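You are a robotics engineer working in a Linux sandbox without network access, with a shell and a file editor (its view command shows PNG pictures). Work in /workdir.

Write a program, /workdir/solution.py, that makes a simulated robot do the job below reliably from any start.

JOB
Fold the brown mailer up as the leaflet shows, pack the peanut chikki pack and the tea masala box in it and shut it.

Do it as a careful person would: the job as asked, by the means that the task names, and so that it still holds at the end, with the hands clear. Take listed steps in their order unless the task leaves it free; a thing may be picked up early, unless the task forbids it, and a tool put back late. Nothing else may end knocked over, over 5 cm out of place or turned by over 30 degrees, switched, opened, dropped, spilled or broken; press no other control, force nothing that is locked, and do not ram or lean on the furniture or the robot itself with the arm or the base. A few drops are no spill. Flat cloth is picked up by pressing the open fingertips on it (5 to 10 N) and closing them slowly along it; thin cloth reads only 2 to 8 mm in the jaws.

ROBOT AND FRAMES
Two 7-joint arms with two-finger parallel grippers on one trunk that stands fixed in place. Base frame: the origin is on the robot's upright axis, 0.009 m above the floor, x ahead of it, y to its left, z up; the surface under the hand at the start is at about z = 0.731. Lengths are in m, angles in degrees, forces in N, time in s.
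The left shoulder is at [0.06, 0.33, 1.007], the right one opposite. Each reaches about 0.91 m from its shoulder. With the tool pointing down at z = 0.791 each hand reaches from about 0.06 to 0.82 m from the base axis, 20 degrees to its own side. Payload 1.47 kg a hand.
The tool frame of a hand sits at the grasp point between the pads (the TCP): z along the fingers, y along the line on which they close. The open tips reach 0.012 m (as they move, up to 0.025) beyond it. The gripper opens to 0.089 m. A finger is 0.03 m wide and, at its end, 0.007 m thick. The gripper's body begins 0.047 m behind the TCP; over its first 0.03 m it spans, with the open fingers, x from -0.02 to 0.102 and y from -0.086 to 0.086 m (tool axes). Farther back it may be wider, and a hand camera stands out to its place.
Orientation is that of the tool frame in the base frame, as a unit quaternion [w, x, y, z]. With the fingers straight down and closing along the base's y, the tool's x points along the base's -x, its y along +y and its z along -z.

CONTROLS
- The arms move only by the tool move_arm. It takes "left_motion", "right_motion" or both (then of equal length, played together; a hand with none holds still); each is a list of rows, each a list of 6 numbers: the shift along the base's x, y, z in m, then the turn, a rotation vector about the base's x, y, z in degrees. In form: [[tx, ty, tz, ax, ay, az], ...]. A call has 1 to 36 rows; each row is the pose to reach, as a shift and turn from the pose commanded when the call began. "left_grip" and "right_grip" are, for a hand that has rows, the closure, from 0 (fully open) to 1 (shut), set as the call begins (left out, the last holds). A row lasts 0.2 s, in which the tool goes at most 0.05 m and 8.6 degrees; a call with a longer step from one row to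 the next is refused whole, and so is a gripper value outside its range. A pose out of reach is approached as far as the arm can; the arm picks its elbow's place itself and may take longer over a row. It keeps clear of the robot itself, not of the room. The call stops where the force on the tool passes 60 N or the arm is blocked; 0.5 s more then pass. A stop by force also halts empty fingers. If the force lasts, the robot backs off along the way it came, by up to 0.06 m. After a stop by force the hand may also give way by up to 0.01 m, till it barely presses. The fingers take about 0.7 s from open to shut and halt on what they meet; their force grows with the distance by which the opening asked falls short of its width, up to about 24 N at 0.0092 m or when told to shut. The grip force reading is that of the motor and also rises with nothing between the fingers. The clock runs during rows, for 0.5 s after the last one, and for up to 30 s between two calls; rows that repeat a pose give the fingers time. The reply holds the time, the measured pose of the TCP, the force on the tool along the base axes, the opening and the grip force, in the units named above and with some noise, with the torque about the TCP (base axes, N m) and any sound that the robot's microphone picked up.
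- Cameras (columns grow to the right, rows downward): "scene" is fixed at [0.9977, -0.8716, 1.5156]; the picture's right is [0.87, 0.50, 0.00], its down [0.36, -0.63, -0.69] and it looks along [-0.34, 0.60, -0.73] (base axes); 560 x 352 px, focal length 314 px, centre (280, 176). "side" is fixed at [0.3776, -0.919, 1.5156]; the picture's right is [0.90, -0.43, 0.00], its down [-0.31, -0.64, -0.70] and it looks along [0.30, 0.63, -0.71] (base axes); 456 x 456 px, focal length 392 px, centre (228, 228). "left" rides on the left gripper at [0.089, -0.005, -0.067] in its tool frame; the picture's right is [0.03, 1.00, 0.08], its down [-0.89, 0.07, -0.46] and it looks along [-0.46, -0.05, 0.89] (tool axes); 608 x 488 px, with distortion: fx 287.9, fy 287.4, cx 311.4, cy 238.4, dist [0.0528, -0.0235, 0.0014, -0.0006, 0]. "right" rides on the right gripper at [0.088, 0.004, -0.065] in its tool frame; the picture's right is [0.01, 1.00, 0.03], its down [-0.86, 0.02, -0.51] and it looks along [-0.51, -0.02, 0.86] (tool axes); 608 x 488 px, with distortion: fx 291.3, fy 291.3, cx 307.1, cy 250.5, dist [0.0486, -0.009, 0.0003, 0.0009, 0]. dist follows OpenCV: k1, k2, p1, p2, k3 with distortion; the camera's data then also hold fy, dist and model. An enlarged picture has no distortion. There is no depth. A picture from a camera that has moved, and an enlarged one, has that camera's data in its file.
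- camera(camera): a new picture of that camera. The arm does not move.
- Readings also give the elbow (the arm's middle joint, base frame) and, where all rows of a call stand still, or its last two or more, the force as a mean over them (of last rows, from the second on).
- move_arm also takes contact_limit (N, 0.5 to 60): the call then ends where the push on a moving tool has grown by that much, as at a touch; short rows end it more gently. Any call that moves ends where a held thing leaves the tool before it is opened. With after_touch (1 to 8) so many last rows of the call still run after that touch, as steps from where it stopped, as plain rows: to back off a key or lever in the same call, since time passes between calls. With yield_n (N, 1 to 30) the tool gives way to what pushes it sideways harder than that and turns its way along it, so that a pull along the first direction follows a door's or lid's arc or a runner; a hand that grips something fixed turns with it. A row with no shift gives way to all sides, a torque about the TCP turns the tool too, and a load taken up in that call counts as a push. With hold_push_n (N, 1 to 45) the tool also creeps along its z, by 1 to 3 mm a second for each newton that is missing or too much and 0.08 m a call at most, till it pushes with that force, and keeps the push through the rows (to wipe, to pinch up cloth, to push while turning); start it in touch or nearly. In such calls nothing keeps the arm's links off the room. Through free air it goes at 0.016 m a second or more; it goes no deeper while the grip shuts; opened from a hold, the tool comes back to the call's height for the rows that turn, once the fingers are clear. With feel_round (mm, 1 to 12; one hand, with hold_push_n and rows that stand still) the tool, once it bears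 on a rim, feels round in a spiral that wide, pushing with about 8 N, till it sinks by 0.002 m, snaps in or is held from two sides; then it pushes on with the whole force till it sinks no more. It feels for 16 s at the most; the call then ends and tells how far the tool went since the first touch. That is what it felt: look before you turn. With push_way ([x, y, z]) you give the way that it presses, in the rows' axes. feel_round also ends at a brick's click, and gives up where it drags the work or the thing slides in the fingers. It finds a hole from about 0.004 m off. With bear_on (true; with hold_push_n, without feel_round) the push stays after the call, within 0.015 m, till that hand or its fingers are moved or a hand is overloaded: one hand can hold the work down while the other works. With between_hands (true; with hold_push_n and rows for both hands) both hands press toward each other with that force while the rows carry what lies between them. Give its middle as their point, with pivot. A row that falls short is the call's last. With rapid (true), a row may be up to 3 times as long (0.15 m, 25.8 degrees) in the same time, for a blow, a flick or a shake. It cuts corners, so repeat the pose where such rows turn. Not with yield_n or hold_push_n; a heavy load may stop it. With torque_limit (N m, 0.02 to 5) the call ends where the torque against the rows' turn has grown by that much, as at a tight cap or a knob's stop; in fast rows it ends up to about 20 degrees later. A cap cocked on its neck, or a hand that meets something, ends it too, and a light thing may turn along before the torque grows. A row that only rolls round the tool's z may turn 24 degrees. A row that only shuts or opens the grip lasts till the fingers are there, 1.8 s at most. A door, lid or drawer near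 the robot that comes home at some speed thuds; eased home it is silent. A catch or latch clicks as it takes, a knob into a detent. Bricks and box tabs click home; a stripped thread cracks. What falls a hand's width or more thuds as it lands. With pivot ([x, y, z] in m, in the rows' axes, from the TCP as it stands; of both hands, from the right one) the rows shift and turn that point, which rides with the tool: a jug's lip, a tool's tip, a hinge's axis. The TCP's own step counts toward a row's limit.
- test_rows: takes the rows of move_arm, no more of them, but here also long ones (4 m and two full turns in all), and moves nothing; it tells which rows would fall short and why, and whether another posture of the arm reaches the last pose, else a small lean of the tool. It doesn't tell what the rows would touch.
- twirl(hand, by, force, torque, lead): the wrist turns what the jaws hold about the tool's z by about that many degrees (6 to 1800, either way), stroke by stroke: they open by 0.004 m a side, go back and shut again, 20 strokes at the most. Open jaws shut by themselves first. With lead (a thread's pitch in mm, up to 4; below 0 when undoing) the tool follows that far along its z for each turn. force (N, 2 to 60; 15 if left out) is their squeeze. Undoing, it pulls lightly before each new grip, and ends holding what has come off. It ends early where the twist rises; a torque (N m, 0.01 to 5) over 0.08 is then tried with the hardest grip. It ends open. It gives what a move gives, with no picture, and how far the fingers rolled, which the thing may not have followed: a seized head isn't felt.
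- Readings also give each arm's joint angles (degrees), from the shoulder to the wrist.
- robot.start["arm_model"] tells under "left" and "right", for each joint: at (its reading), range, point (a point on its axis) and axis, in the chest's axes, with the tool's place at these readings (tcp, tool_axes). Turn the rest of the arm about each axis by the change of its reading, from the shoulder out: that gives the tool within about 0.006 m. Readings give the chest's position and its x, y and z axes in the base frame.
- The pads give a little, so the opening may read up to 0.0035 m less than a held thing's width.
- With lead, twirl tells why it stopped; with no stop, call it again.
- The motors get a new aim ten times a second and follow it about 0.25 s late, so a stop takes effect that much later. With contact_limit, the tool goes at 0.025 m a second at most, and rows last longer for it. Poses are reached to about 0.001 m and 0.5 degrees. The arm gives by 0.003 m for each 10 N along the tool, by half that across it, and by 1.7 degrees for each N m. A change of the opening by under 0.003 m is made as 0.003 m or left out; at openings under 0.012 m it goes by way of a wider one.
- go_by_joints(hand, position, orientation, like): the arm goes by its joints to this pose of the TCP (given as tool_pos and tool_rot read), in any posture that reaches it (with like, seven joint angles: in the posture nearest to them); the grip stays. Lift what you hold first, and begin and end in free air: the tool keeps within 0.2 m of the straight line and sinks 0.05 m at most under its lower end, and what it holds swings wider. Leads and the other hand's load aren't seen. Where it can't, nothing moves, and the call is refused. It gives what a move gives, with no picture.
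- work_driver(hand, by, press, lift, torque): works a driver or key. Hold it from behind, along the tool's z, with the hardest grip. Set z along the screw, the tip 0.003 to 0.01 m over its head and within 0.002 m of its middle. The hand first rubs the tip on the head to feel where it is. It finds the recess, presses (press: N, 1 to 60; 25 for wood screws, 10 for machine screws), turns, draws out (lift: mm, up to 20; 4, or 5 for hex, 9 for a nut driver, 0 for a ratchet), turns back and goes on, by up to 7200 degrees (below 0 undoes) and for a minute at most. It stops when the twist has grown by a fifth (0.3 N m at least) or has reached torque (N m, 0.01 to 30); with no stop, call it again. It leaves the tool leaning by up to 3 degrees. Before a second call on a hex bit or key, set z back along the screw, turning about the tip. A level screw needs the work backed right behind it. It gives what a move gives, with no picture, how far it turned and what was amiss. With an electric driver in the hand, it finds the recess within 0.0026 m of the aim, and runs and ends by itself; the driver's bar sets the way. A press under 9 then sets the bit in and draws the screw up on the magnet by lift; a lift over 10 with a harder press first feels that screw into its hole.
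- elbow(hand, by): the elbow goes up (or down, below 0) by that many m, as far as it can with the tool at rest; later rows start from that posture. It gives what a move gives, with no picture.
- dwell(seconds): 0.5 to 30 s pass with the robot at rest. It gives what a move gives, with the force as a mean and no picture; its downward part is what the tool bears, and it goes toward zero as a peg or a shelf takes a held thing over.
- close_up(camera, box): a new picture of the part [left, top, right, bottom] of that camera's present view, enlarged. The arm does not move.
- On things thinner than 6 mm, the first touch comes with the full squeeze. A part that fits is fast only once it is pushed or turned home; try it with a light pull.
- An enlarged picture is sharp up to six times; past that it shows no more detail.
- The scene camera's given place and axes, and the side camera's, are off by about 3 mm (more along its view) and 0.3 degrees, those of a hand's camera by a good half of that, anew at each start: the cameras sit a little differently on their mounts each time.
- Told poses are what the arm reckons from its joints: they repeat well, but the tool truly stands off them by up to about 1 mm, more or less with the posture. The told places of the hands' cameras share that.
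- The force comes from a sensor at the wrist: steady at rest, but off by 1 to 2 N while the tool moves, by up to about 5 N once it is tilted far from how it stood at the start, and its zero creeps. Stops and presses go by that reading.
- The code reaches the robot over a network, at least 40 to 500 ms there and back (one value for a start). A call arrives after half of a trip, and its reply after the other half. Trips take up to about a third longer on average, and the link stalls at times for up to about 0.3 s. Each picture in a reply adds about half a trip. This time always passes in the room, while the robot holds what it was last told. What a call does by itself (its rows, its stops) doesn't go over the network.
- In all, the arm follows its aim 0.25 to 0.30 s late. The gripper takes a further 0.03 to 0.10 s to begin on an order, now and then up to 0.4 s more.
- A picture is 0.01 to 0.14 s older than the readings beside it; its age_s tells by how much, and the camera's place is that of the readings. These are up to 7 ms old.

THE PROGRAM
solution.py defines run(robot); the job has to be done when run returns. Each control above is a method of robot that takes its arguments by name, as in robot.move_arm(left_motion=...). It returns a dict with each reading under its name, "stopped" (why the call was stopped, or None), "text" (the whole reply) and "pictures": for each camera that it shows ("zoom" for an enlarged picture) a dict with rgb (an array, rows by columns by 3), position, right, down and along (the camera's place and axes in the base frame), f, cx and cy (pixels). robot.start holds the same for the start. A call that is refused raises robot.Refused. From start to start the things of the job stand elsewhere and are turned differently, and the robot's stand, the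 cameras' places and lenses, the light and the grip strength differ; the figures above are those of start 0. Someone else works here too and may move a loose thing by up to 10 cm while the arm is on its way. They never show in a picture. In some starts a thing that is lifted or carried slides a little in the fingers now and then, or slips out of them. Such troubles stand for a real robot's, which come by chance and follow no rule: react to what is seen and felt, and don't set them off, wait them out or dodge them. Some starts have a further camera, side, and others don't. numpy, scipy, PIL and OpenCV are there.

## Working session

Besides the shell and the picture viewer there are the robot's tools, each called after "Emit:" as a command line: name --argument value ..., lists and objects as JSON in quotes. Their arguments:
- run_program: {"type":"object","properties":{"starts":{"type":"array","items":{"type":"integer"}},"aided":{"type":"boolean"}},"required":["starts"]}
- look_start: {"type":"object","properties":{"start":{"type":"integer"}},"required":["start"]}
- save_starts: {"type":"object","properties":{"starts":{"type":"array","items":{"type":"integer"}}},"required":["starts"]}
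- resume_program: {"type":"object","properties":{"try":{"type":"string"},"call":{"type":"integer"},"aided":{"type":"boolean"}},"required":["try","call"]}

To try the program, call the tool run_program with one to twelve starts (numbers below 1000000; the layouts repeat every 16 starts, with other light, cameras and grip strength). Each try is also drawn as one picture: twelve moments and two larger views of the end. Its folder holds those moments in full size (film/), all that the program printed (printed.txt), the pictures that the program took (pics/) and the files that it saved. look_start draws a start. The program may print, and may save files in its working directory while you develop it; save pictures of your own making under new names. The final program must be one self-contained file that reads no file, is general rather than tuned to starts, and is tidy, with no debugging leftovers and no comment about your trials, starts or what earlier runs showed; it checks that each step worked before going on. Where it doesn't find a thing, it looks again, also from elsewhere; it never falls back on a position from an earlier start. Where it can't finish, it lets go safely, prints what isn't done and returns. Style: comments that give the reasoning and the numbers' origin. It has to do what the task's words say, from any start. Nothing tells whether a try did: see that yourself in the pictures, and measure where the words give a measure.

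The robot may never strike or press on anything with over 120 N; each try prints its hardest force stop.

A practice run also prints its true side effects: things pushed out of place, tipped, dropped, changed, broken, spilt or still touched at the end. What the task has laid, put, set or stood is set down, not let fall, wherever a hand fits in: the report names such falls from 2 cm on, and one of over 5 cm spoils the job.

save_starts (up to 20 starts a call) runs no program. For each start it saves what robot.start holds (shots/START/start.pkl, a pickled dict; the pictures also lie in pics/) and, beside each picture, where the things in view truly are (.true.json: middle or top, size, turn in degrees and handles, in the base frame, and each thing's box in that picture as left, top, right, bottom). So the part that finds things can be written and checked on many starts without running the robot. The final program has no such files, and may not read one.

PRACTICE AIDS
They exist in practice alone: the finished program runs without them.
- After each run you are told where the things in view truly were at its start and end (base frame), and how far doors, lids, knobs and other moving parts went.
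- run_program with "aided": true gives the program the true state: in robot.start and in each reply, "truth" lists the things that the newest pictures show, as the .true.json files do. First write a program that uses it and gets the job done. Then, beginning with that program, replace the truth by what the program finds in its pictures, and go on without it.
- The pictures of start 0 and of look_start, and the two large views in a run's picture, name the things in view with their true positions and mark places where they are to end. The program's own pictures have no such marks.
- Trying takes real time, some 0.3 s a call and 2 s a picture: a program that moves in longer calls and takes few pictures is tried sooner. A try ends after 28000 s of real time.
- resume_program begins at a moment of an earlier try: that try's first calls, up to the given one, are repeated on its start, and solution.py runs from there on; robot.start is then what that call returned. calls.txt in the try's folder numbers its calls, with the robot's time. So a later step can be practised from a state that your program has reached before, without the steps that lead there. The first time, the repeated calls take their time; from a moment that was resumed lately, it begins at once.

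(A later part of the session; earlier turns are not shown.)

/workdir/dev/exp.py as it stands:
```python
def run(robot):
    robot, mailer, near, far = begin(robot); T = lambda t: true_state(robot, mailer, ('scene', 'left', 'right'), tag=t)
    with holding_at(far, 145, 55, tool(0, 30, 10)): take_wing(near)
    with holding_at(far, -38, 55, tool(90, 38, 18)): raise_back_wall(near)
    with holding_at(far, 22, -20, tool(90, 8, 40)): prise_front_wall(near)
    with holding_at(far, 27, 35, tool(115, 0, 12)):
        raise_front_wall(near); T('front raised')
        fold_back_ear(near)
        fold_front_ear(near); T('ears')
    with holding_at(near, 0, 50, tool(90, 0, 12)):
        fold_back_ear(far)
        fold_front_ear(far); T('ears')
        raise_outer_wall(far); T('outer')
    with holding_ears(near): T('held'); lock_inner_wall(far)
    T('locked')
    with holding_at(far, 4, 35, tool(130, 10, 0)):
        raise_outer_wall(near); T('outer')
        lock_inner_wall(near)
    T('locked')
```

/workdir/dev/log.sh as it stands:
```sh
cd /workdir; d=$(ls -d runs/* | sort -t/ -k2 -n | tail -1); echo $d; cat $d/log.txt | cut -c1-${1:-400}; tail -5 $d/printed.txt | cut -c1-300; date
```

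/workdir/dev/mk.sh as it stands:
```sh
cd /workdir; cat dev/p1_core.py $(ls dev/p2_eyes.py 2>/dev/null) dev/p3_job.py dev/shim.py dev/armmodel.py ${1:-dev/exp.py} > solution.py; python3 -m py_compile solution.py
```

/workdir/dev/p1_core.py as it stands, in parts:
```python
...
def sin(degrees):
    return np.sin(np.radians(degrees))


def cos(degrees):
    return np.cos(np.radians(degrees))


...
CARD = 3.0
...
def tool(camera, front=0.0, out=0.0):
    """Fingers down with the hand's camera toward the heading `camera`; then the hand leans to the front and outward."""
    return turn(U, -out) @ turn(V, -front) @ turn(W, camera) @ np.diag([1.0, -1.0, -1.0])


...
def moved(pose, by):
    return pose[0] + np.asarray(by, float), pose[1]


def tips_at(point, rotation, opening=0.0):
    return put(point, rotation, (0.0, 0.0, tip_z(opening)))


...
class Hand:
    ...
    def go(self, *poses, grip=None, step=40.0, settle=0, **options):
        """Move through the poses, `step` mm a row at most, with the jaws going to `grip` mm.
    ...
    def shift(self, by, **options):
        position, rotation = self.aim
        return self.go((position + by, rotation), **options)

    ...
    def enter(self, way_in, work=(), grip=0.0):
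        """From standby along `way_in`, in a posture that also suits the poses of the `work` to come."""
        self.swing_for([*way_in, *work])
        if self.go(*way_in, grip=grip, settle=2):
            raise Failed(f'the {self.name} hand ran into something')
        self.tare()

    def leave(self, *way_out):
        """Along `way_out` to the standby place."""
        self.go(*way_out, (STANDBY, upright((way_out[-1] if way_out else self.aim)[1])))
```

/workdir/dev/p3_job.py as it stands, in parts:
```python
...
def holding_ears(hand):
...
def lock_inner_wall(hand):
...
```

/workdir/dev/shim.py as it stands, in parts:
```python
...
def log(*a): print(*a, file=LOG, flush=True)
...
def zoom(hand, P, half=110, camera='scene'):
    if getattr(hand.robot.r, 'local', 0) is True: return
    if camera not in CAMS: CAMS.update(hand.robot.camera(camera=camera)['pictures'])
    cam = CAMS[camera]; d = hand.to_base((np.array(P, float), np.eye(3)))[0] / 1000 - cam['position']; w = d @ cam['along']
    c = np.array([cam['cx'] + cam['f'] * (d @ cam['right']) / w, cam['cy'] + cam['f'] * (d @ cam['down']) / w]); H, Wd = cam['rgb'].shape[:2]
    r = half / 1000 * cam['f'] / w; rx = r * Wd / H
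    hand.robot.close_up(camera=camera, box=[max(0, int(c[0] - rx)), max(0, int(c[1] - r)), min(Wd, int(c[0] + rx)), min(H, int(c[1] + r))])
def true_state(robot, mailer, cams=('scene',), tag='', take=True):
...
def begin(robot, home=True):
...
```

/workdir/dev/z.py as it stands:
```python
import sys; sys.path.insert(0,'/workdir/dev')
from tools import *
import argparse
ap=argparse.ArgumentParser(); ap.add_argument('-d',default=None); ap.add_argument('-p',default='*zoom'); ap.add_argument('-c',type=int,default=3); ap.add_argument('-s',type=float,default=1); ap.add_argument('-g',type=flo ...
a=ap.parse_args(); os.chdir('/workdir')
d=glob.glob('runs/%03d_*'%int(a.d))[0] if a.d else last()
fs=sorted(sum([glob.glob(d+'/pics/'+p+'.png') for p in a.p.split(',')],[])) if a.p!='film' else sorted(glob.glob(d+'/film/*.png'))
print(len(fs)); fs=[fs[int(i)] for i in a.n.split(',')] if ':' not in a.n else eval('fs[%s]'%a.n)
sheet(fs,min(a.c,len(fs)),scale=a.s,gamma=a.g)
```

```bash
cd /workdir; cat dev/sim.py
```

```text
"""My own rough model of the cell, for designing motions (not used by the solution)."""
import numpy as np, mujoco, pickle, json, glob, cv2
from scipy.spatial.transform import Rotation as Rot
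from PIL import Image
f=lambda a:' '.join('%.6g'%x for x in np.ravel(a))
class Refused(Exception): pass
def things(s):
    th={}
    for fn in glob.glob('/workdir/shots/%d/pics/*.true.json'%s):
        for t in json.load(open(fn))['things']: th[t['name']]=t
    return th
def panels():
    P={}
    rect=lambda a,b,c,d:[(a,c),(b,c),(b,d),(a,d)]
    P['base']=(None,None,None,[rect(-54,54,-93,93)],0)
    P['front wall']=('base',(-54,0),(0,1),[rect(-106,-54,-90,90),rect(-117,-106,11,90),rect(-117,-106,-90,-11)],180)
    P['back wall']=('base',(54,0),(0,-1),[rect(54,117,-90,90)],180)
    P['lid']=('back wall',(117,0),(0,-1),[rect(117,221,-81,81)],164)
    P['lid flap']=('lid',(221,0),(0,-1),[[(221,77),(260,77),(272,71),(278,58),(278,-58),(272,-71),(260,-77),(221,-77)]],154)
    for n,s in (('left ',1),('right ',-1)):
        m=lambda p,k=1:[(k*a,s*b) for a,b in p]
        ear=[(57,90),(114.5,90),(113,115),(99.5,139.5),(61,139.5),(57,135.5)]
        P[n+'front ear']=('front wall',(-85,90*s),(s,0),[m(ear,-1)],57)
        P[n+'back ear']=('back wall',(85,90*s),(s,0),[m(ear)],57)
        P[n+'outer wall']=('base',(0,93*s),(s,0),[m([(54,93),(55.5,100),(55.5,156),(-55.5,156),(-55.5,100),(-54,93)])],108)
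        P[n+'wall top']=(n+'outer wall',(0,156*s),(s,0),[m(rect(-51.5,51.5,156,163.3))],103)
        P[n+'inner wall']=(n+'wall top',(0,163.3*s),(s,0),[m([(51,163.3),(48.5,223.5),(-48.5,223.5),(-51,163.3)])],102)
        P[n+'lid wing']=('lid',(170,81*s),(s,0),[m([(119.5,81),(121,92),(128,106),(144,123),(163,136),(197,136),(215,81)])],95)
    return P
def build(s,mu_pad,mu_card,pose=None,away=0):
    st=pickle.load(open('/workdir/shots/%d/start.pkl'%s,'rb')); th=things(s); meshes=[]; eq=[]; act=[]
    def mesh(v):
        meshes.append('<mesh name="m%d" vertex="%s"/>'%(len(meshes),f(np.array(v)/1000))); return 'type="mesh" mesh="m%d"'%(len(meshes)-1)
    zt=th['brown mailer']['foot_top_z'][0]; c=th['brown mailer']['centre']; yaw=th['brown mailer']['yaw']+90
    if pose: c=pose[:2]; yaw=pose[2]
    P=panels()
    def panel(n):
        par,piv,ax,polys,L=P[n]
        x='<body name="%s" %s>'%(n,'pos="%s" euler="0 0 %g"'%(f([c[0],c[1],zt+.0015]),yaw) if par is None else '')
        x+='<freejoint/>' if par is None else '<joint name="%s" pos="%s 0" axis="%s 0" range="-100 172" armature="2e-5" damping="%g" frictionloss="%g" solreffriction=".004 1" solimpfriction=".999 .9999 .001" solimplimit=".99 .999 .001" solreflimit=".004 1"/>'%(n,f(np.array(piv)/1000),f(ax),L*3e-5,L*1.15e-4)
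        for i,p in enumerate(polys): x+='<geom name="%s:%d" %s density="170" friction="%g" rgba=".75 .58 .36 1"/>'%(n,i,mesh([(a,b,z) for a,b in p for z in (-1.5,1.5)]),mu_card)
        return x+''.join(panel(k) for k in P if P[k][0]==n)+'</body>'
    w='<geom name="table" type="plane" size="2 2 1" pos="0 0 %g" friction=".3" rgba=".45 .47 .5 1"/>'%zt+panel('base')
    for n,col in (('peanut chikki pack','.9 .4 .1 1'),('tea masala box','.1 .4 .2 1')):
        t=th[n]
        if away: t['centre']=[.58,np.sign(t['centre'][1]-c[1])*.4+c[1]]
        w+='<body name="%s" pos="%s" euler="0 0 %g"><freejoint/><geom name="%s" type="box" size="%s" mass=".06" friction=".4" rgba="%s"/></body>'%(n,f([t['centre'][0],t['centre'][1],zt+t['size'][2]/2]),t['yaw'],n,f(np.array(t['size'])/2),col)
    for h,bit in (('left',2),('right',4)):
        m=st['arm_model'][h]; pt=np.array(m['point'])+[0,0,1.007]; tcp=np.array(m['tcp'])+[0,0,1.007]
        R=Rot.from_matrix(np.array(m['tool_axes']).T); q=R.as_quat()[[3,0,1,2]]; zax=R.as_matrix()[:,2]
        col='contype="%d" conaffinity="%d"'%(bit,7-bit); W=col+' rgba=".9 .9 .9 1" mass="0" friction=".5"'; B=col+' rgba=".2 .2 .2 1" friction=".6"'
        for i in range(7):
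            w+='<body name="%s%d" gravcomp="1"><inertial pos="%s" mass="1" diaginertia=".003 .003 .003"/><joint name="%s%d" pos="%s" axis="%s" ref="%g" armature=".1"/>'%(h,i,f(pt[i]),h,i,f(pt[i]),f(m['axis'][i]),m['at'][i])
            kp=[1500,1500,1000,1000,1000,800,800][i]*.88; act.append('<position joint="%s%d" kp="%g" kv="%g"/>'%(h,i,kp,kp*.1))
            if i==2: w+='<geom name="%s upper" type="capsule" fromto="%s %s" size=".055" %s/>'%(h,f(pt[1]),f(pt[3]),W)
            if i==4: w+='<geom name="%s fore" type="capsule" fromto="%s %s" size=".05" %s/>'%(h,f(pt[3]),f(pt[5]),W)
            if i==5: w+='<geom name="%s wrist" type="capsule" fromto="%s %s" size=".042" %s/>'%(h,f(pt[6]-.03*zax),f(pt[6]-.11*zax),W)
        w+='<body name="%s tool" gravcomp="1" pos="%s" quat="%s"><inertial pos="0 0 0" mass="1" diaginertia=".003 .003 .003"/>'%(h,f(tcp),f(q))
        for a,k in zip(np.eye(3),(5900,5900,3000)): w+='<joint type="slide" axis="%s" stiffness="%g" damping="%g"/>'%(f(a),k,k*.05)
        for a in np.eye(3): w+='<joint axis="%s" stiffness="34" damping="2"/>'%f(a)
        w+='<body gravcomp="1">'
        for i,(x,y,z0,z1) in enumerate(((20,44,-47,-56),(22,51,-56,-85),(26,49,-85,-112),(33,33,-112,-150))): w+='<geom name="%s %d body" type="box" size="%s" pos="0 0 %g" %s/>'%(h,i,f(np.array([x,y,(z0-z1)/2])/1000),(z0+z1)/2000,W.replace('mass="0"','mass=".02"'))
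        w+='<geom name="%s cam" type="box" size=".012 .012 .012" pos=".094 0 -.078" euler="0 -29 0" mass="0" %s/><geom name="%s stalk" type="capsule" size=".006" fromto=".09 0 -.08 .03 0 -.115" mass="0" %s/>'%(h,B,h,B)
        w+='<geom name="%s xbox" type="box" size=".012 .021 .021" pos="-.047 0 -.095" mass="0" %s/>'%(h,B)
        for k in (1,-1):
            n='%s f%d'%(h,k); yz=lambda p:[(a*x,k*y,z) for x,y,z in p for a in (1,-1)]
            w+='<body gravcomp="1"><joint name="%s" pos="0 %g -.0909" axis="%d 0 0" armature=".005" damping=".1"/><geom name="%s knuckle" %s mass=".03" %s/>'%(n,k*.035,k,n,mesh(yz([(6,35,-97),(6,83,-75),(6,86,-69),(6,76,-45),(6,66,-46),(6,32,-86)])),B)
            w+='<body gravcomp="1"><joint name="%sb" pos="0 %g -.04886" axis="%d 0 0" armature=".005"/>'%(n,k*.070465,-k)
            y0=44.45; t=11.7
            w+='<geom name="%s finger" %s mass=".04" %s/>'%(n,mesh(yz([(12,y0+1,t),(12,y0+6,t),(15.5,y0+1,t-4),(15.5,y0+6,t-4),(5,y0+13,t-9),(8,y0+13,t-14),(15.5,y0+1,t-40),(15.5,y0+6,t-40),(8,y0+4,t-50),(8,y0+31,t-57),(8,y0+24,t-67),(8,y0+31,t-65)])),B)
            w+='<geom name="%s pad" type="box" size=".015 .002 .0185" pos="0 %g %g" mass="0" %s rgba=".35 .2 .2 1" friction="%g" priority="1"/></body></body>'%(n,k*(y0+2)/1000,(t-1.2-18.5)/1000,col,mu_pad)
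            eq.append('<joint joint1="%sb" joint2="%s" solref=".004 1" solimp=".99 .999 .001"/>'%(n,n))
        eq.append('<joint joint1="%s f-1" joint2="%s f1" solref=".004 1" solimp=".99 .999 .001"/>'%(h,h))
        act.append('<position joint="%s f1" kp="30" kv=".5" forcerange="-2.5 2.5"/>'%h)
        w+='</body>'*9
    for n in ('left','right'): eq.append('<connect name="%s latch" body1="%s inner wall" body2="base" anchor="0 0 0" active="false" solref=".004 1" solimp=".98 .99 .001"/>'%(n,n))
    xml='<mujoco><option timestep=".002" integrator="implicitfast" cone="elliptic" impratio="20"/><default><geom solref=".004 1" solimp=".99 .998 .001"/></default><asset>%s</asset><worldbody>%s</worldbody><equality>%s</equality><actuator>%s</actuator></mujoco>'%(''.join(meshes),w,''.join(eq),''.join(act))
    return mujoco.MjModel.from_xml_string(xml),st,P,th
HANDS=('left','right')
class Robot:
    Refused=Refused; local=True; trace=None
    def __init__(s,start,keep=.62,stiff=1.,mu_pad=.9,mu_card=.4,pose=None,away=0):
        s.m,s.st,s.P,s.th=build(start,mu_pad,mu_card,pose,away); m=s.m; s.d=mujoco.MjData(m); s.k=mujoco.MjData(m); s._n=0
        s.names=[n for n in s.P if n!='base']; s.jid=np.array([m.joint(n).id for n in s.names]); s.qa=m.jnt_qposadr[s.jid]
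        s.My=np.array([s.P[n][4] for n in s.names])*1e-3*stiff; s.keep=keep; s.mx=np.zeros(len(s.names)); s.mn=s.mx.copy(); s.peak=s.mx.copy()
        s.aq={h:m.jnt_qposadr[m.joint(h+'0').id]+np.arange(7) for h in HANDS}; s.av={h:m.jnt_dofadr[m.joint(h+'0').id]+np.arange(7) for h in HANDS}
        s.q={h:s.d.qpos[s.aq[h]].copy() for h in HANDS}; s.g={h:0. for h in HANDS}; s.gt=dict(s.g)
        s.rng=np.radians(s.st['arm_model']['left']['range']); s.hits={}; s.frames=[]; s.F={h:np.zeros(3) for h in HANDS}; s.film=None
        s.gn=[m.geom(i).name for i in range(m.ngeom)]; s.side=np.array([(m.geom_contype[i]==2)+2*(m.geom_contype[i]==4) for i in range(m.ngeom)])
        s.tick(5); s.cmd={h:s.fk(h,s.q[h]) for h in HANDS}
        s.start=dict(s.read(),arm_model=s.st['arm_model'],pictures=s.st['pictures'])
    def preset(s,folds):
        "creases as if bent and at rest"
        for n,a in folds.items():
            i=[''.join(w[0] for w in x.split()) for x in s.names].index(n); s.d.qpos[s.qa[i]]=np.radians(a[0] if type(a)==tuple else a)
            s.mx[i]=np.radians(a[1] if type(a)==tuple else a/s.keep+20); s.mn[i]=s.keep*(s.mx[i]-.35)
        mujoco.mj_forward(s.m,s.d); s.tick(20)
    def fk(s,h,q):
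        s.k.qpos[s.aq[h]]=q; mujoco.mj_kinematics(s.m,s.k); b=s.k.body(h+' tool'); return b.xpos.copy(),b.xmat.reshape(3,3).copy()
    def ik(s,h,p,R,q,it=12):
        q=q.copy(); j=s.m.joint(h+'0').id
        for _ in range(it):
            p0,R0=s.fk(h,q); e=np.r_[(p-p0)/.3,Rot.from_matrix(R@R0.T).as_rotvec()]
            if np.abs(e).max()<2e-5: break
            ax=s.k.xaxis[j:j+7]; J=np.vstack([np.cross(ax,p0-s.k.xanchor[j:j+7]).T/.3,ax.T])
            d=J.T@np.linalg.solve(J@J.T+1e-3*np.eye(6),e); q=np.clip(q+d*min(1,.2/np.abs(d).max()),s.rng[:,0],s.rng[:,1])
        return q,np.linalg.norm(e)*.3
    def tick(s,n):
        m,d=s.m,s.d; y=np.radians(20)
        for _ in range(n):
            for i,h in enumerate(HANDS):
                s.g[h]+=np.clip(s.gt[h]-s.g[h],-.025,.025); d.ctrl[8*i:8*i+7]=s.q[h]; d.ctrl[8*i+7]=s.g[h]
            for _ in range(2):
                a=d.qpos[s.qa]; s.mx=np.maximum(s.mx,np.abs(a)); r=s.keep*np.maximum(s.mx-y,0)
                s.mn+=(np.maximum(s.keep*(a-y)-s.mn,0)-np.maximum(s.mn-np.maximum(a+.45,0),0))*.01/1.1
                s.mn=np.maximum(s.mn,.84*s.keep*(a-.24)); m.qpos_spring[s.qa]=s.mn; m.jnt_stiffness[s.jid]=s.My/np.maximum(s.mx-r,.2)
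                mujoco.mj_step(m,d,5)
            for n_,k in (('left',1),('right',-1)):
                e=m.equality(n_+' latch').id
                if not d.eq_active[e]:
                    b=d.body(n_+' inner wall'); c=d.body('base'); loc=np.array([0,k*.2235,0]); p=c.xmat.reshape(3,3).T@(b.xpos+b.xmat.reshape(3,3)@loc-c.xpos)
                    if .0845<k*p[1]<.089 and p[2]<.0042:
                        m.eq_data[e,:3]=loc; m.eq_data[e,3:6]=p; d.eq_active[e]=1; s.sound='click'
            s.F={h:np.zeros(3) for h in HANDS}; f6=np.zeros(6); G=d.contact.geom
            for i in np.nonzero(s.side[G].sum(1))[0] if d.ncon else []:
                mujoco.mj_contactForce(m,d,i,f6); F=d.contact.frame[i].reshape(3,3).T@f6[:3]; a,b=G[i]
                if s.side[a]: s.F[HANDS[s.side[a]-1]]-=F
                if s.side[b]: s.F[HANDS[s.side[b]-1]]+=F
                if not s.side[a]: a,b=b,a
                key=(s.gn[a][0].upper()+'.'+s.gn[a].split()[-1],''.join(x[0] for x in s.gn[b].split()) if ' ' in s.gn[b] and not s.side[b] else s.gn[b].split(':')[0]); s.hits[key]=max(s.hits.get(key,0),f6[0])
            if s.film and d.time>=s.film[0]: s.film[0]=d.time+s.film[1]; s.snap(*s.film[2:])
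    def angles(s): return dict(zip(s.names,np.degrees(s.d.qpos[s.qa])))
    def truth(s):
        out=[]
        for n,b,dy in (('brown mailer','base',-90),('peanut chikki pack',)*2+(0,),('tea masala box',)*2+(0,)):
            b=s.d.body(b); R=b.xmat.reshape(3,3); sz=s.th[n]['size']
            out.append(dict(name=n,centre=b.xpos.tolist(),size=sz,yaw=np.degrees(np.arctan2(R[1,0],R[0,0]))+dy,tilt=np.degrees(np.arccos(min(1,R[2,2]))),foot_top_z=[b.xpos[2]-sz[2]/2,b.xpos[2]+sz[2]/2]))
        for n,a in s.angles().items():
            b=s.d.body(n); out.append(dict(name='brown mailer '+n,now=a,pivot=(b.xpos+b.xmat.reshape(3,3)@np.r_[s.P[n][1],0]/1000).tolist()))
        return out
    def read(s,stopped=None,note=''):
        r=dict(stopped=stopped,time_s=s.d.time,pictures={},truth=s.truth())
        if getattr(s,'sound',None): note+='\nsound: '+s.sound; s.sound=None
        for h in HANDS:
            b=s.d.body(h+' tool'); r[h+'_tool_pos']=b.xpos.tolist(); r[h+'_tool_rot']=b.xquat.tolist(); r[h+'_ft_force']=s.F[h].tolist()
            a=s.d.joint(h+' f1').qpos[0]; r[h+'_opening']=2*(.055*np.sin(.7008-a)+.035-.026015); r[h+'_joint angles']=np.degrees(s.d.qpos[s.aq[h]]).round(1).tolist(); r[h+'_grasp_force']=0
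        r['text']=note; return r
    def move_arm(s,left_motion=None,right_motion=None,left_grip=None,right_grip=None,contact_limit=None,**kw):
        s._n+=1; rows={h:np.array(r,float) for h,r in zip(HANDS,(left_motion,right_motion)) if r is not None}; note=''; stopped=None
        for h,g in zip(HANDS,(left_grip,right_grip)):
            if g is not None:
                assert h in rows and 0<=g<=1
                s.gt[h]=.7008-np.arcsin(((1-g)*.0889/2-.008985)/.055)+(.08 if g>=1 else 0)*0
        for h,r in rows.items():
            assert len(r)<=36; r=np.vstack([np.zeros(6),r]); R=Rot.from_rotvec(r[:,3:],degrees=True)
            if np.linalg.norm(np.diff(r[:,:3],axis=0),axis=1).max()>.05 or np.degrees((R[1:]*R[:-1].inv()).magnitude()).max()>8.6: raise Refused('step')
        c0=dict(s.cmd); F0=dict(s.F)
        for i in range(len(next(iter(rows.values())))):
            q0=dict(s.q); q1={}; n=10; prev=dict(s.cmd)
            for h,r in rows.items():
                s.cmd[h]=(c0[h][0]+r[i,:3],Rot.from_rotvec(r[i,3:],degrees=True).as_matrix()@c0[h][1]); q1[h],e=s.ik(h,*s.cmd[h],s.q[h],25)
                if e>.002: note='%s hand out of reach row %d by %.0f q %s'%(h,i,e*1000,np.degrees(q1[h]).round())
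                n=max(n,int(np.abs(q1[h]-q0[h]).max()/.03))
                if contact_limit: n=max(n,int(np.linalg.norm(s.cmd[h][0]-prev[h][0])/.0005))
            for k in range(1,n+1):
                for h in rows: s.q[h]=q0[h]+(q1[h]-q0[h])*k/n
                s.tick(1)
                if max(np.linalg.norm(s.F[h]) for h in HANDS)>60: stopped='force'
                if contact_limit and max(np.linalg.norm(s.F[h]-F0[h]) for h in rows)>contact_limit: stopped='touch'
                if stopped: break
            if s.trace and s.trace[0]<=s._n<=s.trace[1] and i%s.trace[2]==0: print(' ',s._n,i,*[(s.d.body('base').xmat.reshape(3,3).T@s.F[h]).round(1) for h in rows],' '.join('%s=%.0f'%(''.join(w[0] for w in n.split()),a) for n,a in s.angles().items() if abs(a)>1))
            if stopped:
                for h in HANDS: s.q[h]=s.d.qpos[s.aq[h]].copy(); s.cmd[h]=s.fk(h,s.q[h])
                note+=' stopped '+stopped; break
        if 'reach' in note:
            for h in rows: s.cmd[h]=s.fk(h,s.q[h])
        s.tick(25)
        while any(abs(s.g[h]-s.gt[h])>1e-6 for h in HANDS): s.tick(10)
        return s.read(stopped,note)
    def go_by_joints(s,hand,position,orientation,like=None):
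        s._n+=1; h=hand; R=Rot.from_quat(np.array(orientation)[[1,2,3,0]]).as_matrix(); q0=s.q[h]
        q1,e=s.ik(h,np.array(position),R,q0 if like is None else np.radians(like),100)
        if e>.002: raise Refused('no way')
        n=int(np.abs(q1-q0).max()/.03)+5
        for k in range(1,n+1): s.q[h]=q0+(q1-q0)*k/n; s.tick(1)
        s.cmd[h]=(np.array(position),R); s.tick(25); return s.read()
    def dwell(s,seconds): s._n+=1; s.tick(int(min(seconds,4)*50)); return s.read()
    def camera(s,camera): s._n+=1; return dict(truth=s.truth(),pictures={})
    def close_up(s,**k): s._n+=1; return {}
    def snap(s,label='',az=-120,el=25,dist=.9,at=(0,0,.07),fov=.5,size=(320,256)):
        b=s.d.body('base'); Rb=b.xmat.reshape(3,3); yaw=np.arctan2(Rb[1,0],Rb[0,0]); az=np.radians(az)+yaw; el=np.radians(el)
        back=np.array([np.cos(az)*np.cos(el),np.sin(az)*np.cos(el),np.sin(el)]); right=np.array([-np.sin(az),np.cos(az),0]); up=np.cross(back,right)
        W,H=size; x,y=np.meshgrid((np.arange(W)-W/2)/W*fov,(H/2-np.arange(H))/W*fov); v=(-back+x[...,None]*right+y[...,None]*up).reshape(-1,3); v/=np.linalg.norm(v,axis=1)[:,None]
        gid=np.zeros(W*H,np.int32); ds=np.zeros(W*H); nr=np.zeros(W*H*3)
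        mujoco.mj_multiRay(s.m,s.d,b.xpos+Rb@np.array(at)+dist*back,v.ravel(),None,True,-1,gid,ds,nr,W*H,5.)
        nr=nr.reshape(-1,3); l=back*.5+np.array([0,0,.7])+right*.35; sh=.4+.6*np.abs(nr@l/np.linalg.norm(l))
        im=(s.m.geom_rgba[gid,:3]*sh[:,None]*255*(gid>=0)[:,None]).reshape(H,W,3); g=s.m.geom_bodyid[gid].reshape(H,W)
        im[:-1,:-1][(g[:-1,:-1]!=g[1:,:-1])|(g[:-1,:-1]!=g[:-1,1:])]*=.55; im=im.astype(np.uint8)
        cv2.putText(im,'%s %.1f'%(label,s.d.time),(3,13),0,.45,(255,255,0),1); s.frames.append(im)
    def sheet(s,cols=4,out='/workdir/dev/a.png'):
        fr=s.frames+[s.frames[0]*0]*(-len(s.frames)%cols); Image.fromarray(np.vstack([np.hstack(fr[i:i+cols]) for i in range(0,len(fr),cols)])).save(out)
```

```bash
cd /workdir; cat > dev/exp3.py <<'EOF'
def run(robot):
    robot, mailer, near, far = begin(robot, False); T = lambda t: true_state(robot, mailer, ('scene', 'left', 'right'), tag=t); T('')
    near.shift(120 * W); near.leave(); T('out')
    with holding_ears(near):
        T('held'); zoom(near, (0, 40, 50), 90)
        lock_inner_wall(far); zoom(near, (0, 0, 50), 90)
    T('locked'); zoom(near, (0, 0, 50), 90)
EOF
sh dev/mk.sh dev/exp3.py
```

```text
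(no output)
```

Emit:
resume_program --try "018_start2" --call 119 --aided true

```text
start 2: the program ran to its end; ended at 339 s after 54 calls; force stops 0; side effects: parcel right side is still touched; parcel right inner is still touched; picture: runs/021_start2/film.png
truly, at the start (base frame, m): brown mailer middle [0.557, 0.119, 0.751], turned -94.0 degrees; peanut chikki pack middle [0.634, -0.141, 0.759], turned -95.0 degrees; brown mailer inside top [0.561, 0.119, 0.753], turned -94.0 degrees; tea masala box middle [0.699, 0.386, 0.76], turned -72.0 degrees; brown mailer right front ear middle [0.464, 0.012, 0.751], turned to -0.0 degrees (shut 90.0, open 0.0); brown mailer right inner wall middle [0.542, -0.074, 0.751], turned to 0.0 degrees (shut 90.0, open 0.0); brown mailer right wall top middle [0.545, -0.04, 0.751], turned to 0.0 degrees (shut 90.0, open 0.0); brown mailer right outer wall middle [0.547, -0.005, 0.751], turned to -0.0 degrees (shut 90.0, open 0.0); brown mailer front wall middle [0.472, 0.126, 0.751], turned to -0.0 degrees (shut 90.0, open 0.0); brown mailer right back ear middle [0.632, 0.0, 0.751], turned to 0.0 degrees (shut 90.0, open 0.0); brown mailer left front ear middle [0.481, 0.239, 0.751], turned to -0.0 degrees (shut 90.0, open 0.0); brown mailer left inner wall middle [0.571, 0.313, 0.751], turned to 0.0 degrees (shut 90.0, open 0.0); brown mailer left wall top middle [0.568, 0.279, 0.751], turned to 0.0 degrees (shut 90.0, open 0.0); brown mailer left outer wall middle [0.566, 0.244, 0.751], turned to -0.0 degrees (shut 90.0, open 0.0); brown mailer back wall middle [0.642, 0.113, 0.751], turned to -0.0 degrees (shut 90.0, open 0.0); brown mailer right lid wing middle [0.718, 0.002, 0.751], turned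 to 0.0 degrees (shut 90.0, open 0.0)
truly, at the end (base frame, m): brown mailer middle [0.373, -0.046, 0.921], turned -94.0 degrees; peanut chikki pack middle [0.634, -0.141, 0.759], turned -95.0 degrees; brown mailer inside top [0.377, -0.046, 0.92], turned -94.0 degrees; tea masala box middle [0.699, 0.386, 0.76], turned -72.0 degrees; brown mailer right wall top middle [0.399, -0.14, 0.978], turned to 36.2 degrees (shut 90.0, open 0.0); brown mailer right inner wall middle [0.389, -0.12, 0.958], turned to 110.8 degrees (shut 90.0, open 0.0); brown mailer right outer wall middle [0.382, -0.141, 0.948], turned to 89.3 degrees (shut 90.0, open 0.0); brown mailer right front ear middle [0.351, -0.135, 0.97], turned to 89.7 degrees (shut 90.0, open 0.0); brown mailer right back ear middle [0.42, -0.14, 0.932], turned to 89.2 degrees (shut 90.0, open 0.0); brown mailer right lid wing middle [0.499, -0.161, 0.97], turned to 0.8 degrees (shut 90.0, open 0.0); brown mailer front wall middle [0.335, -0.044, 0.978], turned to 75.9 degrees (shut 90.0, open 0.0); brown mailer back wall middle [0.443, -0.051, 0.915], turned to 71.3 degrees (shut 90.0, open 0.0); brown mailer lid middle [0.507, -0.056, 0.97], turned to -1.5 degrees (shut 90.0, open 0.0); brown mailer left front ear middle [0.363, 0.052, 0.971], turned to 73.0 degrees (shut 90.0, open 0.0); brown mailer tuck flap middle [0.568, -0.061, 1.021], turned to -0.0 degrees (shut 90.0, open 0.0); brown mailer left back ear middle [0.441, 0.058, 0.925], turned to 35.7 degrees (shut 90.0, open 0.0)
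truly, parts that move: brown mailer right front ear turns from 90 (shut) to 0 (open) degrees: -0 at the start, -0 to 103.5 on the way, 89.7 at the end; brown mailer right inner wall turns from 90 (shut) to 0 (open) degrees: 0 at the start, 0 to 110.8 on the way, 110.8 at the end; brown mailer right wall top turns from 90 (shut) to 0 (open) degrees: 0 at the start, 0 to 60 on the way, 36.2 at the end; brown mailer right outer wall turns from 90 (shut) to 0 (open) degrees: -0 at the start, -0 to 90.8 on the way, 89.3 at the end; brown mailer front wall turns from 90 (shut) to 0 (open) degrees: -0 at the start, -0 to 92.6 on the way, 75.9 at the end; brown mailer right back ear turns from 90 (shut) to 0 (open) degrees: 0 at the start, 0 to 98.6 on the way, 89.2 at the end; brown mailer left front ear turns from 90 (shut) to 0 (open) degrees: -0 at the start, -0 to 94.5 on the way, 73 at the end; brown mailer left inner wall turns from 90 (shut) to 0 (open) degrees: 0 at the start, 0 to 0 on the way, -0 at the end
```

```bash
cd /workdir; sh dev/log.sh 200; python3 dev/z.py
```

```text
runs/021_start2
  TRUTH  #2 bw=60 fw=64 lbe=91 lfe=91 llw=26 rbe=94 rfe=95 riw=19 row=54 rwt=24 | [558.8 117.4 749.5] -6.1
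  TRUTH  #5 bw=60 fw=64 lbe=91 lfe=91 llw=26 rbe=94 rfe=95 riw=19 row=54 rwt=24 | [558.8 117.4 749.5] -6.1
#6  run l [-10.3  55.6 130.9] F [ 0.5 -0.5 -0.3] o0  
  TRUTH out #10 fw=64 lbe=91 lfe=91 llw=26 rbe=94 rfe=95 riw=19 row=54 rwt=24 | [555.4 117.8 749.5] -5.8
#17  holding_ears<__enter__ l [-5.8 90.3 70.8] F [-0.7  0.   7.7] o72  
#18  holding_ears<__enter__ l [-6.2 90.2 72. ] F [-0.2 -0.4  6.7] o63  
#19  holding_ears<__enter__ l [-5.9 90.  72.8] F [-0.4 -0.1  7.5] o55  
#20  holding_ears<__enter__ l [-6.4 90.  72.9] F [ 0.  -0.2  7.8] o44  
#21  holding_ears<__enter__ l [-7.  89.8 74.1] F [-4.6  0.4 14. ] o37  
#22  holding_ears<__enter__ l [-6.3 89.8 67.9] F [ 0.3 -0.3  5.7] o28  
  TRUTH held #25 bw=71 fw=92 lbe=91 lfe=91 llw=20 rbe=94 rfe=95 | [555.6 117.8 749.5] -5.7
#27 swing_for enter<lock_inner_wall r [-130.3  259.6  229.2] F [ 0.2 -0.2  0.1] o60 ['poor reach 7 [-50. -45.  64. 127.  40.  79.  15.]'] 
#29  lock_inner_wall<run r [-10.2  94.7  71.6] F [0.7 3.3 3.6] o56  
  TRUTH over #30 bw=70 fw=92 lbe=91 lfe=94 llw=20 rbe=96 rfe=95 riw=30 row=91 rwt=53 | [556.  133.9 749.5] -5.1
#31  lock_inner_wall<run r [-6.8 85.3 67.3] F [ 2.1  2.6 12.6] o60  
  TRUTH roll 100 #32 bw=71 fw=92 lbe=91 lfe=94 llw=20 rbe=99 rfe=102 riw=53 row=91 rwt=60 | [556.  133.9 749.5] -5.1
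#33  lock_inner_wall<run r [-5.6 80.8 69.3] F [ 4.7 -1.1 21. ] o54  
  TRUTH roll 115 #34 bw=71 fw=91 lbe=91 lfe=94 llw=20 rbe=96 rfe=103 riw=81 row=91 rwt=52 | [556.  134.  749.5] -5.0
#35  lock_inner_wall<run r [-4.5 76.6 72.1] F [ 8.1 -7.4 27. ] o47  
  TRUTH roll 130 #36 bw=70 fw=91 lbe=91 lfe=94 llw=20 rbe=89 rfe=95 riw=93 row=88 rwt=50 | [556.  134.  749.5] -5.0
#37  lock_inner_wall<run r [-6.3 76.1 72.5] F [  6.  -10.4  29.5] o44  
  TRUTH roll 145 #38 fw=91 lbe=91 lfe=89 llw=20 rbe=89 rfe=95 riw=100 row=89 rwt=46 | [552.9 129.9 749.5] -5.5
#39  lock_inner_wall<run r [-7.  76.5 71.6] F [  5.6 -10.8  27.9] o44  
  TRUTH roll 160 #40 fw=91 lbe=87 lfe=85 llw=20 rbe=89 rfe=95 riw=103 row=89 rwt=44 | [550.4 126.2 749.5] -5.1
#41  lock_inner_wall<run r [-6.9 77.7 70.5] F [  5.2 -10.5  26.4] o43  
  TRUTH roll 170 #42 fw=92 lbe=83 lfe=81 llw=20 rbe=89 rfe=95 riw=104 row=89 rwt=43 | [549.2 122.4 749.5] -5.1
#43  lock_inner_wall<run r [-7.7 79.4 69.2] F [ 6.  -9.1 24.5] o42  
  TRUTH roll 180 #44 fw=92 lbe=78 lfe=76 llw=20 rbe=89 rfe=95 riw=105 row=89 rwt=42 | [547.9 118.9 749.5] -5.5
#45  lock_inner_wall<run r [-7.8 79.5 69.2] F [ 5.9 -9.3 24.5] o42  
  TRUTH shut #46 fw=92 lbe=78 lfe=76 llw=20 rbe=89 rfe=95 riw=106 row=89 rwt=42 | [547.9 118.7 749.5] -5.6
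#47  lock_inner_wall<run r [-7.7 79.9 69.2] F [1.2 0.3 0.1] o42  
  TRUTH locked #54 bw=71 fw=76 lbe=36 lfe=73 rbe=89 rfe=90 riw=111 row=89 rwt=36 | [373.  -46.3 749.5] -4.3
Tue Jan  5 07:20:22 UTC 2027
3
```

View /workdir/dev/a.png

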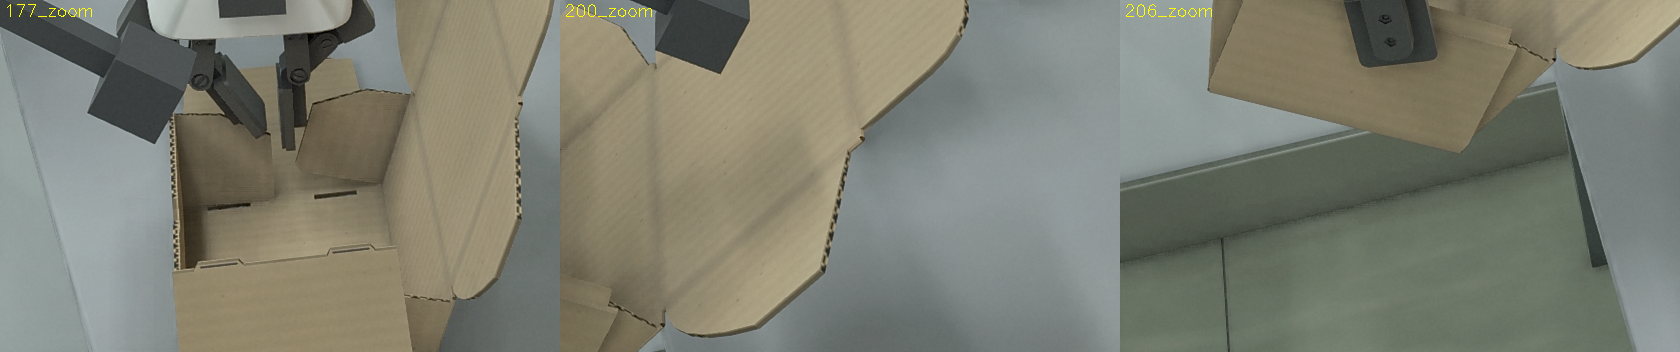

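View /workdir/runs/021_start2/film.png

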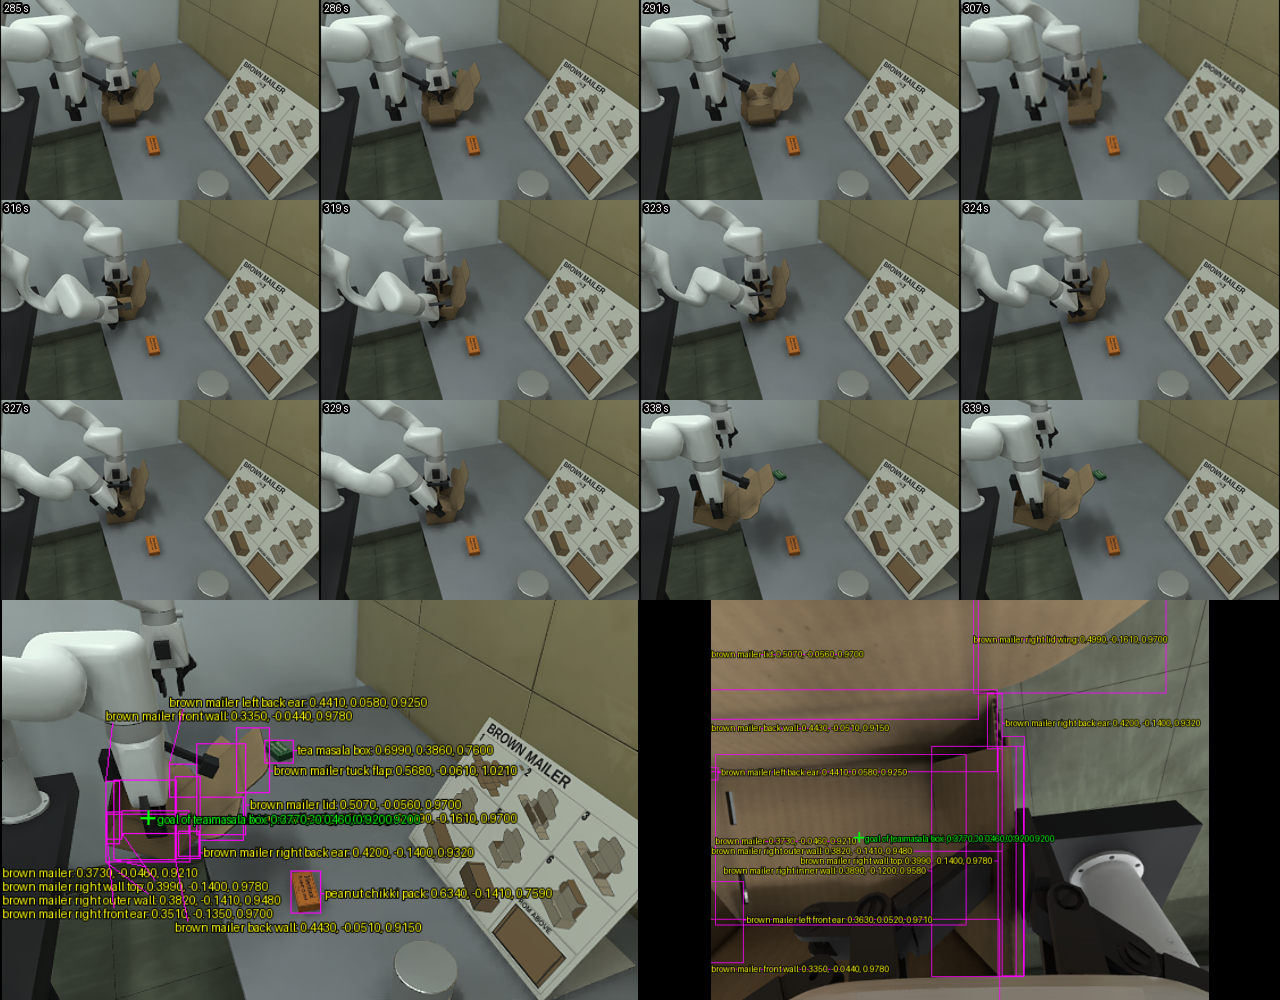

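```bash
cd /workdir; cat > dev/exp3.py <<'EOF'
def run(robot):
    robot, mailer, near, far = begin(robot, False); T = lambda t: true_state(robot, mailer, ('scene', 'left', 'right'), tag=t); T('')
    robot.verbose = 2
    near.shift(120 * W); near.leave(); T('out')
    hand = near
    walls = np.array([hand.mailer.folds['front wall'], hand.mailer.folds['back wall']])
    hinges, radius = np.array([-54, 54]), 64.0
    start = np.maximum(walls - 57, 7)
    def on_ears(part):
        lean = start + part * (np.array([88, 87]) - walls)
        u, w = hinges + (1, -1) * sin(lean) * radius, CARD / 2 + cos(lean) * radius
        opening = np.hypot(u[1] - u[0], w[1] - w[0]) - 11
        return tips_at((u.mean(), 90, w.mean()), tool(90, np.degrees(np.arctan2(w[1] - w[0], u[1] - u[0]))), opening), opening
    pose, opening = on_ears(0); log(pose, opening)
    hand.enter([moved(pose, (-50, 0, 50)), moved(pose, 4 * W)], grip=opening)
    SPY('', ('scene','right')); zoom(near, (0, 90, 70), 70)
    for d in (1, -1, -3, -6, -10):
        hand.go(moved(pose, d * W), step=3, settle=2)
        SPY('', ('scene','right')); zoom(near, (0, 90, 70), 70)
EOF
sh dev/mk.sh dev/exp3.py
```

```text
(no output)
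```

Emit:
resume_program --try "018_start2" --call 119 --aided true

```text
start 2: the program ran to its end; ended at 305 s after 34 calls; force stops 0; side effects: parcel left front ear is still touched; parcel left back ear is still touched; picture: runs/022_start2/film.png
truly, at the start (base frame, m): brown mailer middle [0.557, 0.119, 0.751], turned -94.0 degrees; peanut chikki pack middle [0.634, -0.141, 0.759], turned -95.0 degrees; brown mailer inside top [0.561, 0.119, 0.753], turned -94.0 degrees; tea masala box middle [0.699, 0.386, 0.76], turned -72.0 degrees; brown mailer right front ear middle [0.464, 0.012, 0.751], turned to -0.0 degrees (shut 90.0, open 0.0); brown mailer right inner wall middle [0.542, -0.074, 0.751], turned to 0.0 degrees (shut 90.0, open 0.0); brown mailer right wall top middle [0.545, -0.04, 0.751], turned to 0.0 degrees (shut 90.0, open 0.0); brown mailer right outer wall middle [0.547, -0.005, 0.751], turned to -0.0 degrees (shut 90.0, open 0.0); brown mailer front wall middle [0.472, 0.126, 0.751], turned to -0.0 degrees (shut 90.0, open 0.0); brown mailer right back ear middle [0.632, 0.0, 0.751], turned to 0.0 degrees (shut 90.0, open 0.0); brown mailer left front ear middle [0.481, 0.239, 0.751], turned to -0.0 degrees (shut 90.0, open 0.0); brown mailer left inner wall middle [0.571, 0.313, 0.751], turned to 0.0 degrees (shut 90.0, open 0.0); brown mailer left wall top middle [0.568, 0.279, 0.751], turned to 0.0 degrees (shut 90.0, open 0.0); brown mailer left outer wall middle [0.566, 0.244, 0.751], turned to -0.0 degrees (shut 90.0, open 0.0); brown mailer back wall middle [0.642, 0.113, 0.751], turned to -0.0 degrees (shut 90.0, open 0.0); brown mailer right lid wing middle [0.718, 0.002, 0.751], turned to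 0.0 degrees (shut 90.0, open 0.0)
truly, at the end (base frame, m): brown mailer middle [0.556, 0.118, 0.751], turned -96.0 degrees; peanut chikki pack middle [0.634, -0.141, 0.759], turned -95.0 degrees; brown mailer inside top [0.56, 0.118, 0.753], turned -96.0 degrees; tea masala box middle [0.699, 0.386, 0.76], turned -72.0 degrees; brown mailer left back ear middle [0.605, 0.203, 0.787], turned to 90.7 degrees (shut 90.0, open 0.0); brown mailer left front ear middle [0.528, 0.211, 0.786], turned to 90.5 degrees (shut 90.0, open 0.0); brown mailer left outer wall middle [0.568, 0.242, 0.751], turned to 0.0 degrees (shut 90.0, open 0.0); brown mailer left lid wing middle [0.647, 0.212, 0.864], turned to 25.8 degrees (shut 90.0, open 0.0); brown mailer left wall top middle [0.572, 0.277, 0.751], turned to -0.0 degrees (shut 90.0, open 0.0); brown mailer front wall middle [0.495, 0.124, 0.782], turned to 77.4 degrees (shut 90.0, open 0.0); brown mailer back wall middle [0.619, 0.111, 0.781], turned to 71.9 degrees (shut 90.0, open 0.0); brown mailer left inner wall middle [0.575, 0.311, 0.751], turned to -0.0 degrees (shut 90.0, open 0.0); brown mailer lid middle [0.646, 0.109, 0.861], turned to -0.5 degrees (shut 90.0, open 0.0); brown mailer tuck flap middle [0.671, 0.106, 0.937], turned to -0.0 degrees (shut 90.0, open 0.0); brown mailer right front ear middle [0.51, 0.034, 0.786], turned to 94.8 degrees (shut 90.0, open 0.0); brown mailer right back ear middle [0.587, 0.026, 0.787], turned to 93.7 degrees (shut 90.0, open 0.0)
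truly, parts that move: brown mailer right front ear turns from 90 (shut) to 0 (open) degrees: -0 at the start, -0 to 94.8 on the way, 94.8 at the end; brown mailer right inner wall turns from 90 (shut) to 0 (open) degrees: 0 at the start, 0 to 18.7 on the way, 18.7 at the end; brown mailer right wall top turns from 90 (shut) to 0 (open) degrees: 0 at the start, 0 to 23.9 on the way, 23.9 at the end; brown mailer right outer wall turns from 90 (shut) to 0 (open) degrees: -0 at the start, -0 to 54.5 on the way, 54.2 at the end; brown mailer front wall turns from 90 (shut) to 0 (open) degrees: -0 at the start, -0 to 77.4 on the way, 77.4 at the end; brown mailer right back ear turns from 90 (shut) to 0 (open) degrees: 0 at the start, 0 to 93.7 on the way, 93.7 at the end; brown mailer left front ear turns from 90 (shut) to 0 (open) degrees: -0 at the start, -0 to 90.9 on the way, 90.5 at the end; brown mailer left inner wall turns from 90 (shut) to 0 (open) degrees: 0 at the start, 0 to 0 on the way, -0 at the end
```

```bash
cd /workdir; sh dev/log.sh 200; python3 dev/z.py
```

```text
runs/022_start2
  TRUTH  #2 bw=60 fw=64 lbe=91 lfe=91 llw=26 rbe=94 rfe=95 riw=19 row=54 rwt=24 | [558.8 117.4 749.5] -6.1
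  TRUTH  #5 bw=60 fw=64 lbe=91 lfe=91 llw=26 rbe=94 rfe=95 riw=19 row=54 rwt=24 | [558.8 117.4 749.5] -6.1
#6  run l [-10.6  55.8 130.2] F [ 0.4 -0.3 -0.5] o0  
#7  leave<run l [-138.7  260.3  211.8] F [ 0.4 -0.6  0.2] o0  
  TRUTH out #10 fw=64 lbe=91 lfe=91 llw=26 rbe=94 rfe=95 riw=19 row=54 rwt=24 | [555.6 117.8 749.5] -5.7
(array([ 0.3, 90. , 80.1]), array([[ 0.,  1.,  0.],
       [ 1., -0.,  0.],
       [ 0.,  0., -1.]])) 80.8467127639296
#11 swing_for enter<run l [-130.1  260.1  229.9] F [0.4 0.  0.1] o0  
#12  enter<run l [ 0.4 90.1 83.4] F [ 0.5 -0.2  0.1] o81  
  TRUTH  #14 bw=60 fw=64 lbe=91 lfe=91 llw=26 rbe=94 rfe=95 | [555.6 117.8 749.5] -5.7
#16  run<<module> l [ 0.4 89.9 81.1] F [0.  0.  0.2] o81  
  TRUTH  #18 bw=60 fw=64 lbe=91 lfe=91 llw=26 rbe=94 rfe=95 | [555.6 117.8 749.5] -5.7
#20  run<<module> l [ 0.9 89.9 80.5] F [-0.1  0.2  2.6] o81  
  TRUTH  #22 bw=60 fw=64 lbe=91 lfe=91 llw=26 rbe=94 rfe=95 | [555.6 117.8 749.5] -5.7
#24  run<<module> l [ 1.4 89.9 80.2] F [ 0.1 -0.2  4.4] o82  
  TRUTH  #26 bw=60 fw=65 lbe=91 lfe=91 llw=26 rbe=94 rfe=95 | [555.6 117.8 749.5] -5.7
#28  run<<module> l [ 1.6 90.  77.8] F [-0.4 -0.1  5.4] o80  
  TRUTH  #30 bw=66 fw=72 lbe=91 lfe=91 llw=26 rbe=94 rfe=95 | [555.6 117.8 749.5] -5.7
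#32  run<<module> l [ 1.5 90.1 74. ] F [-0.  -0.6  5.3] o80  
  TRUTH  #34 bw=72 fw=77 lbe=91 lfe=90 llw=26 rbe=94 rfe=95 | [555.6 117.8 749.5] -5.7
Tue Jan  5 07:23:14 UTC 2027
6
```

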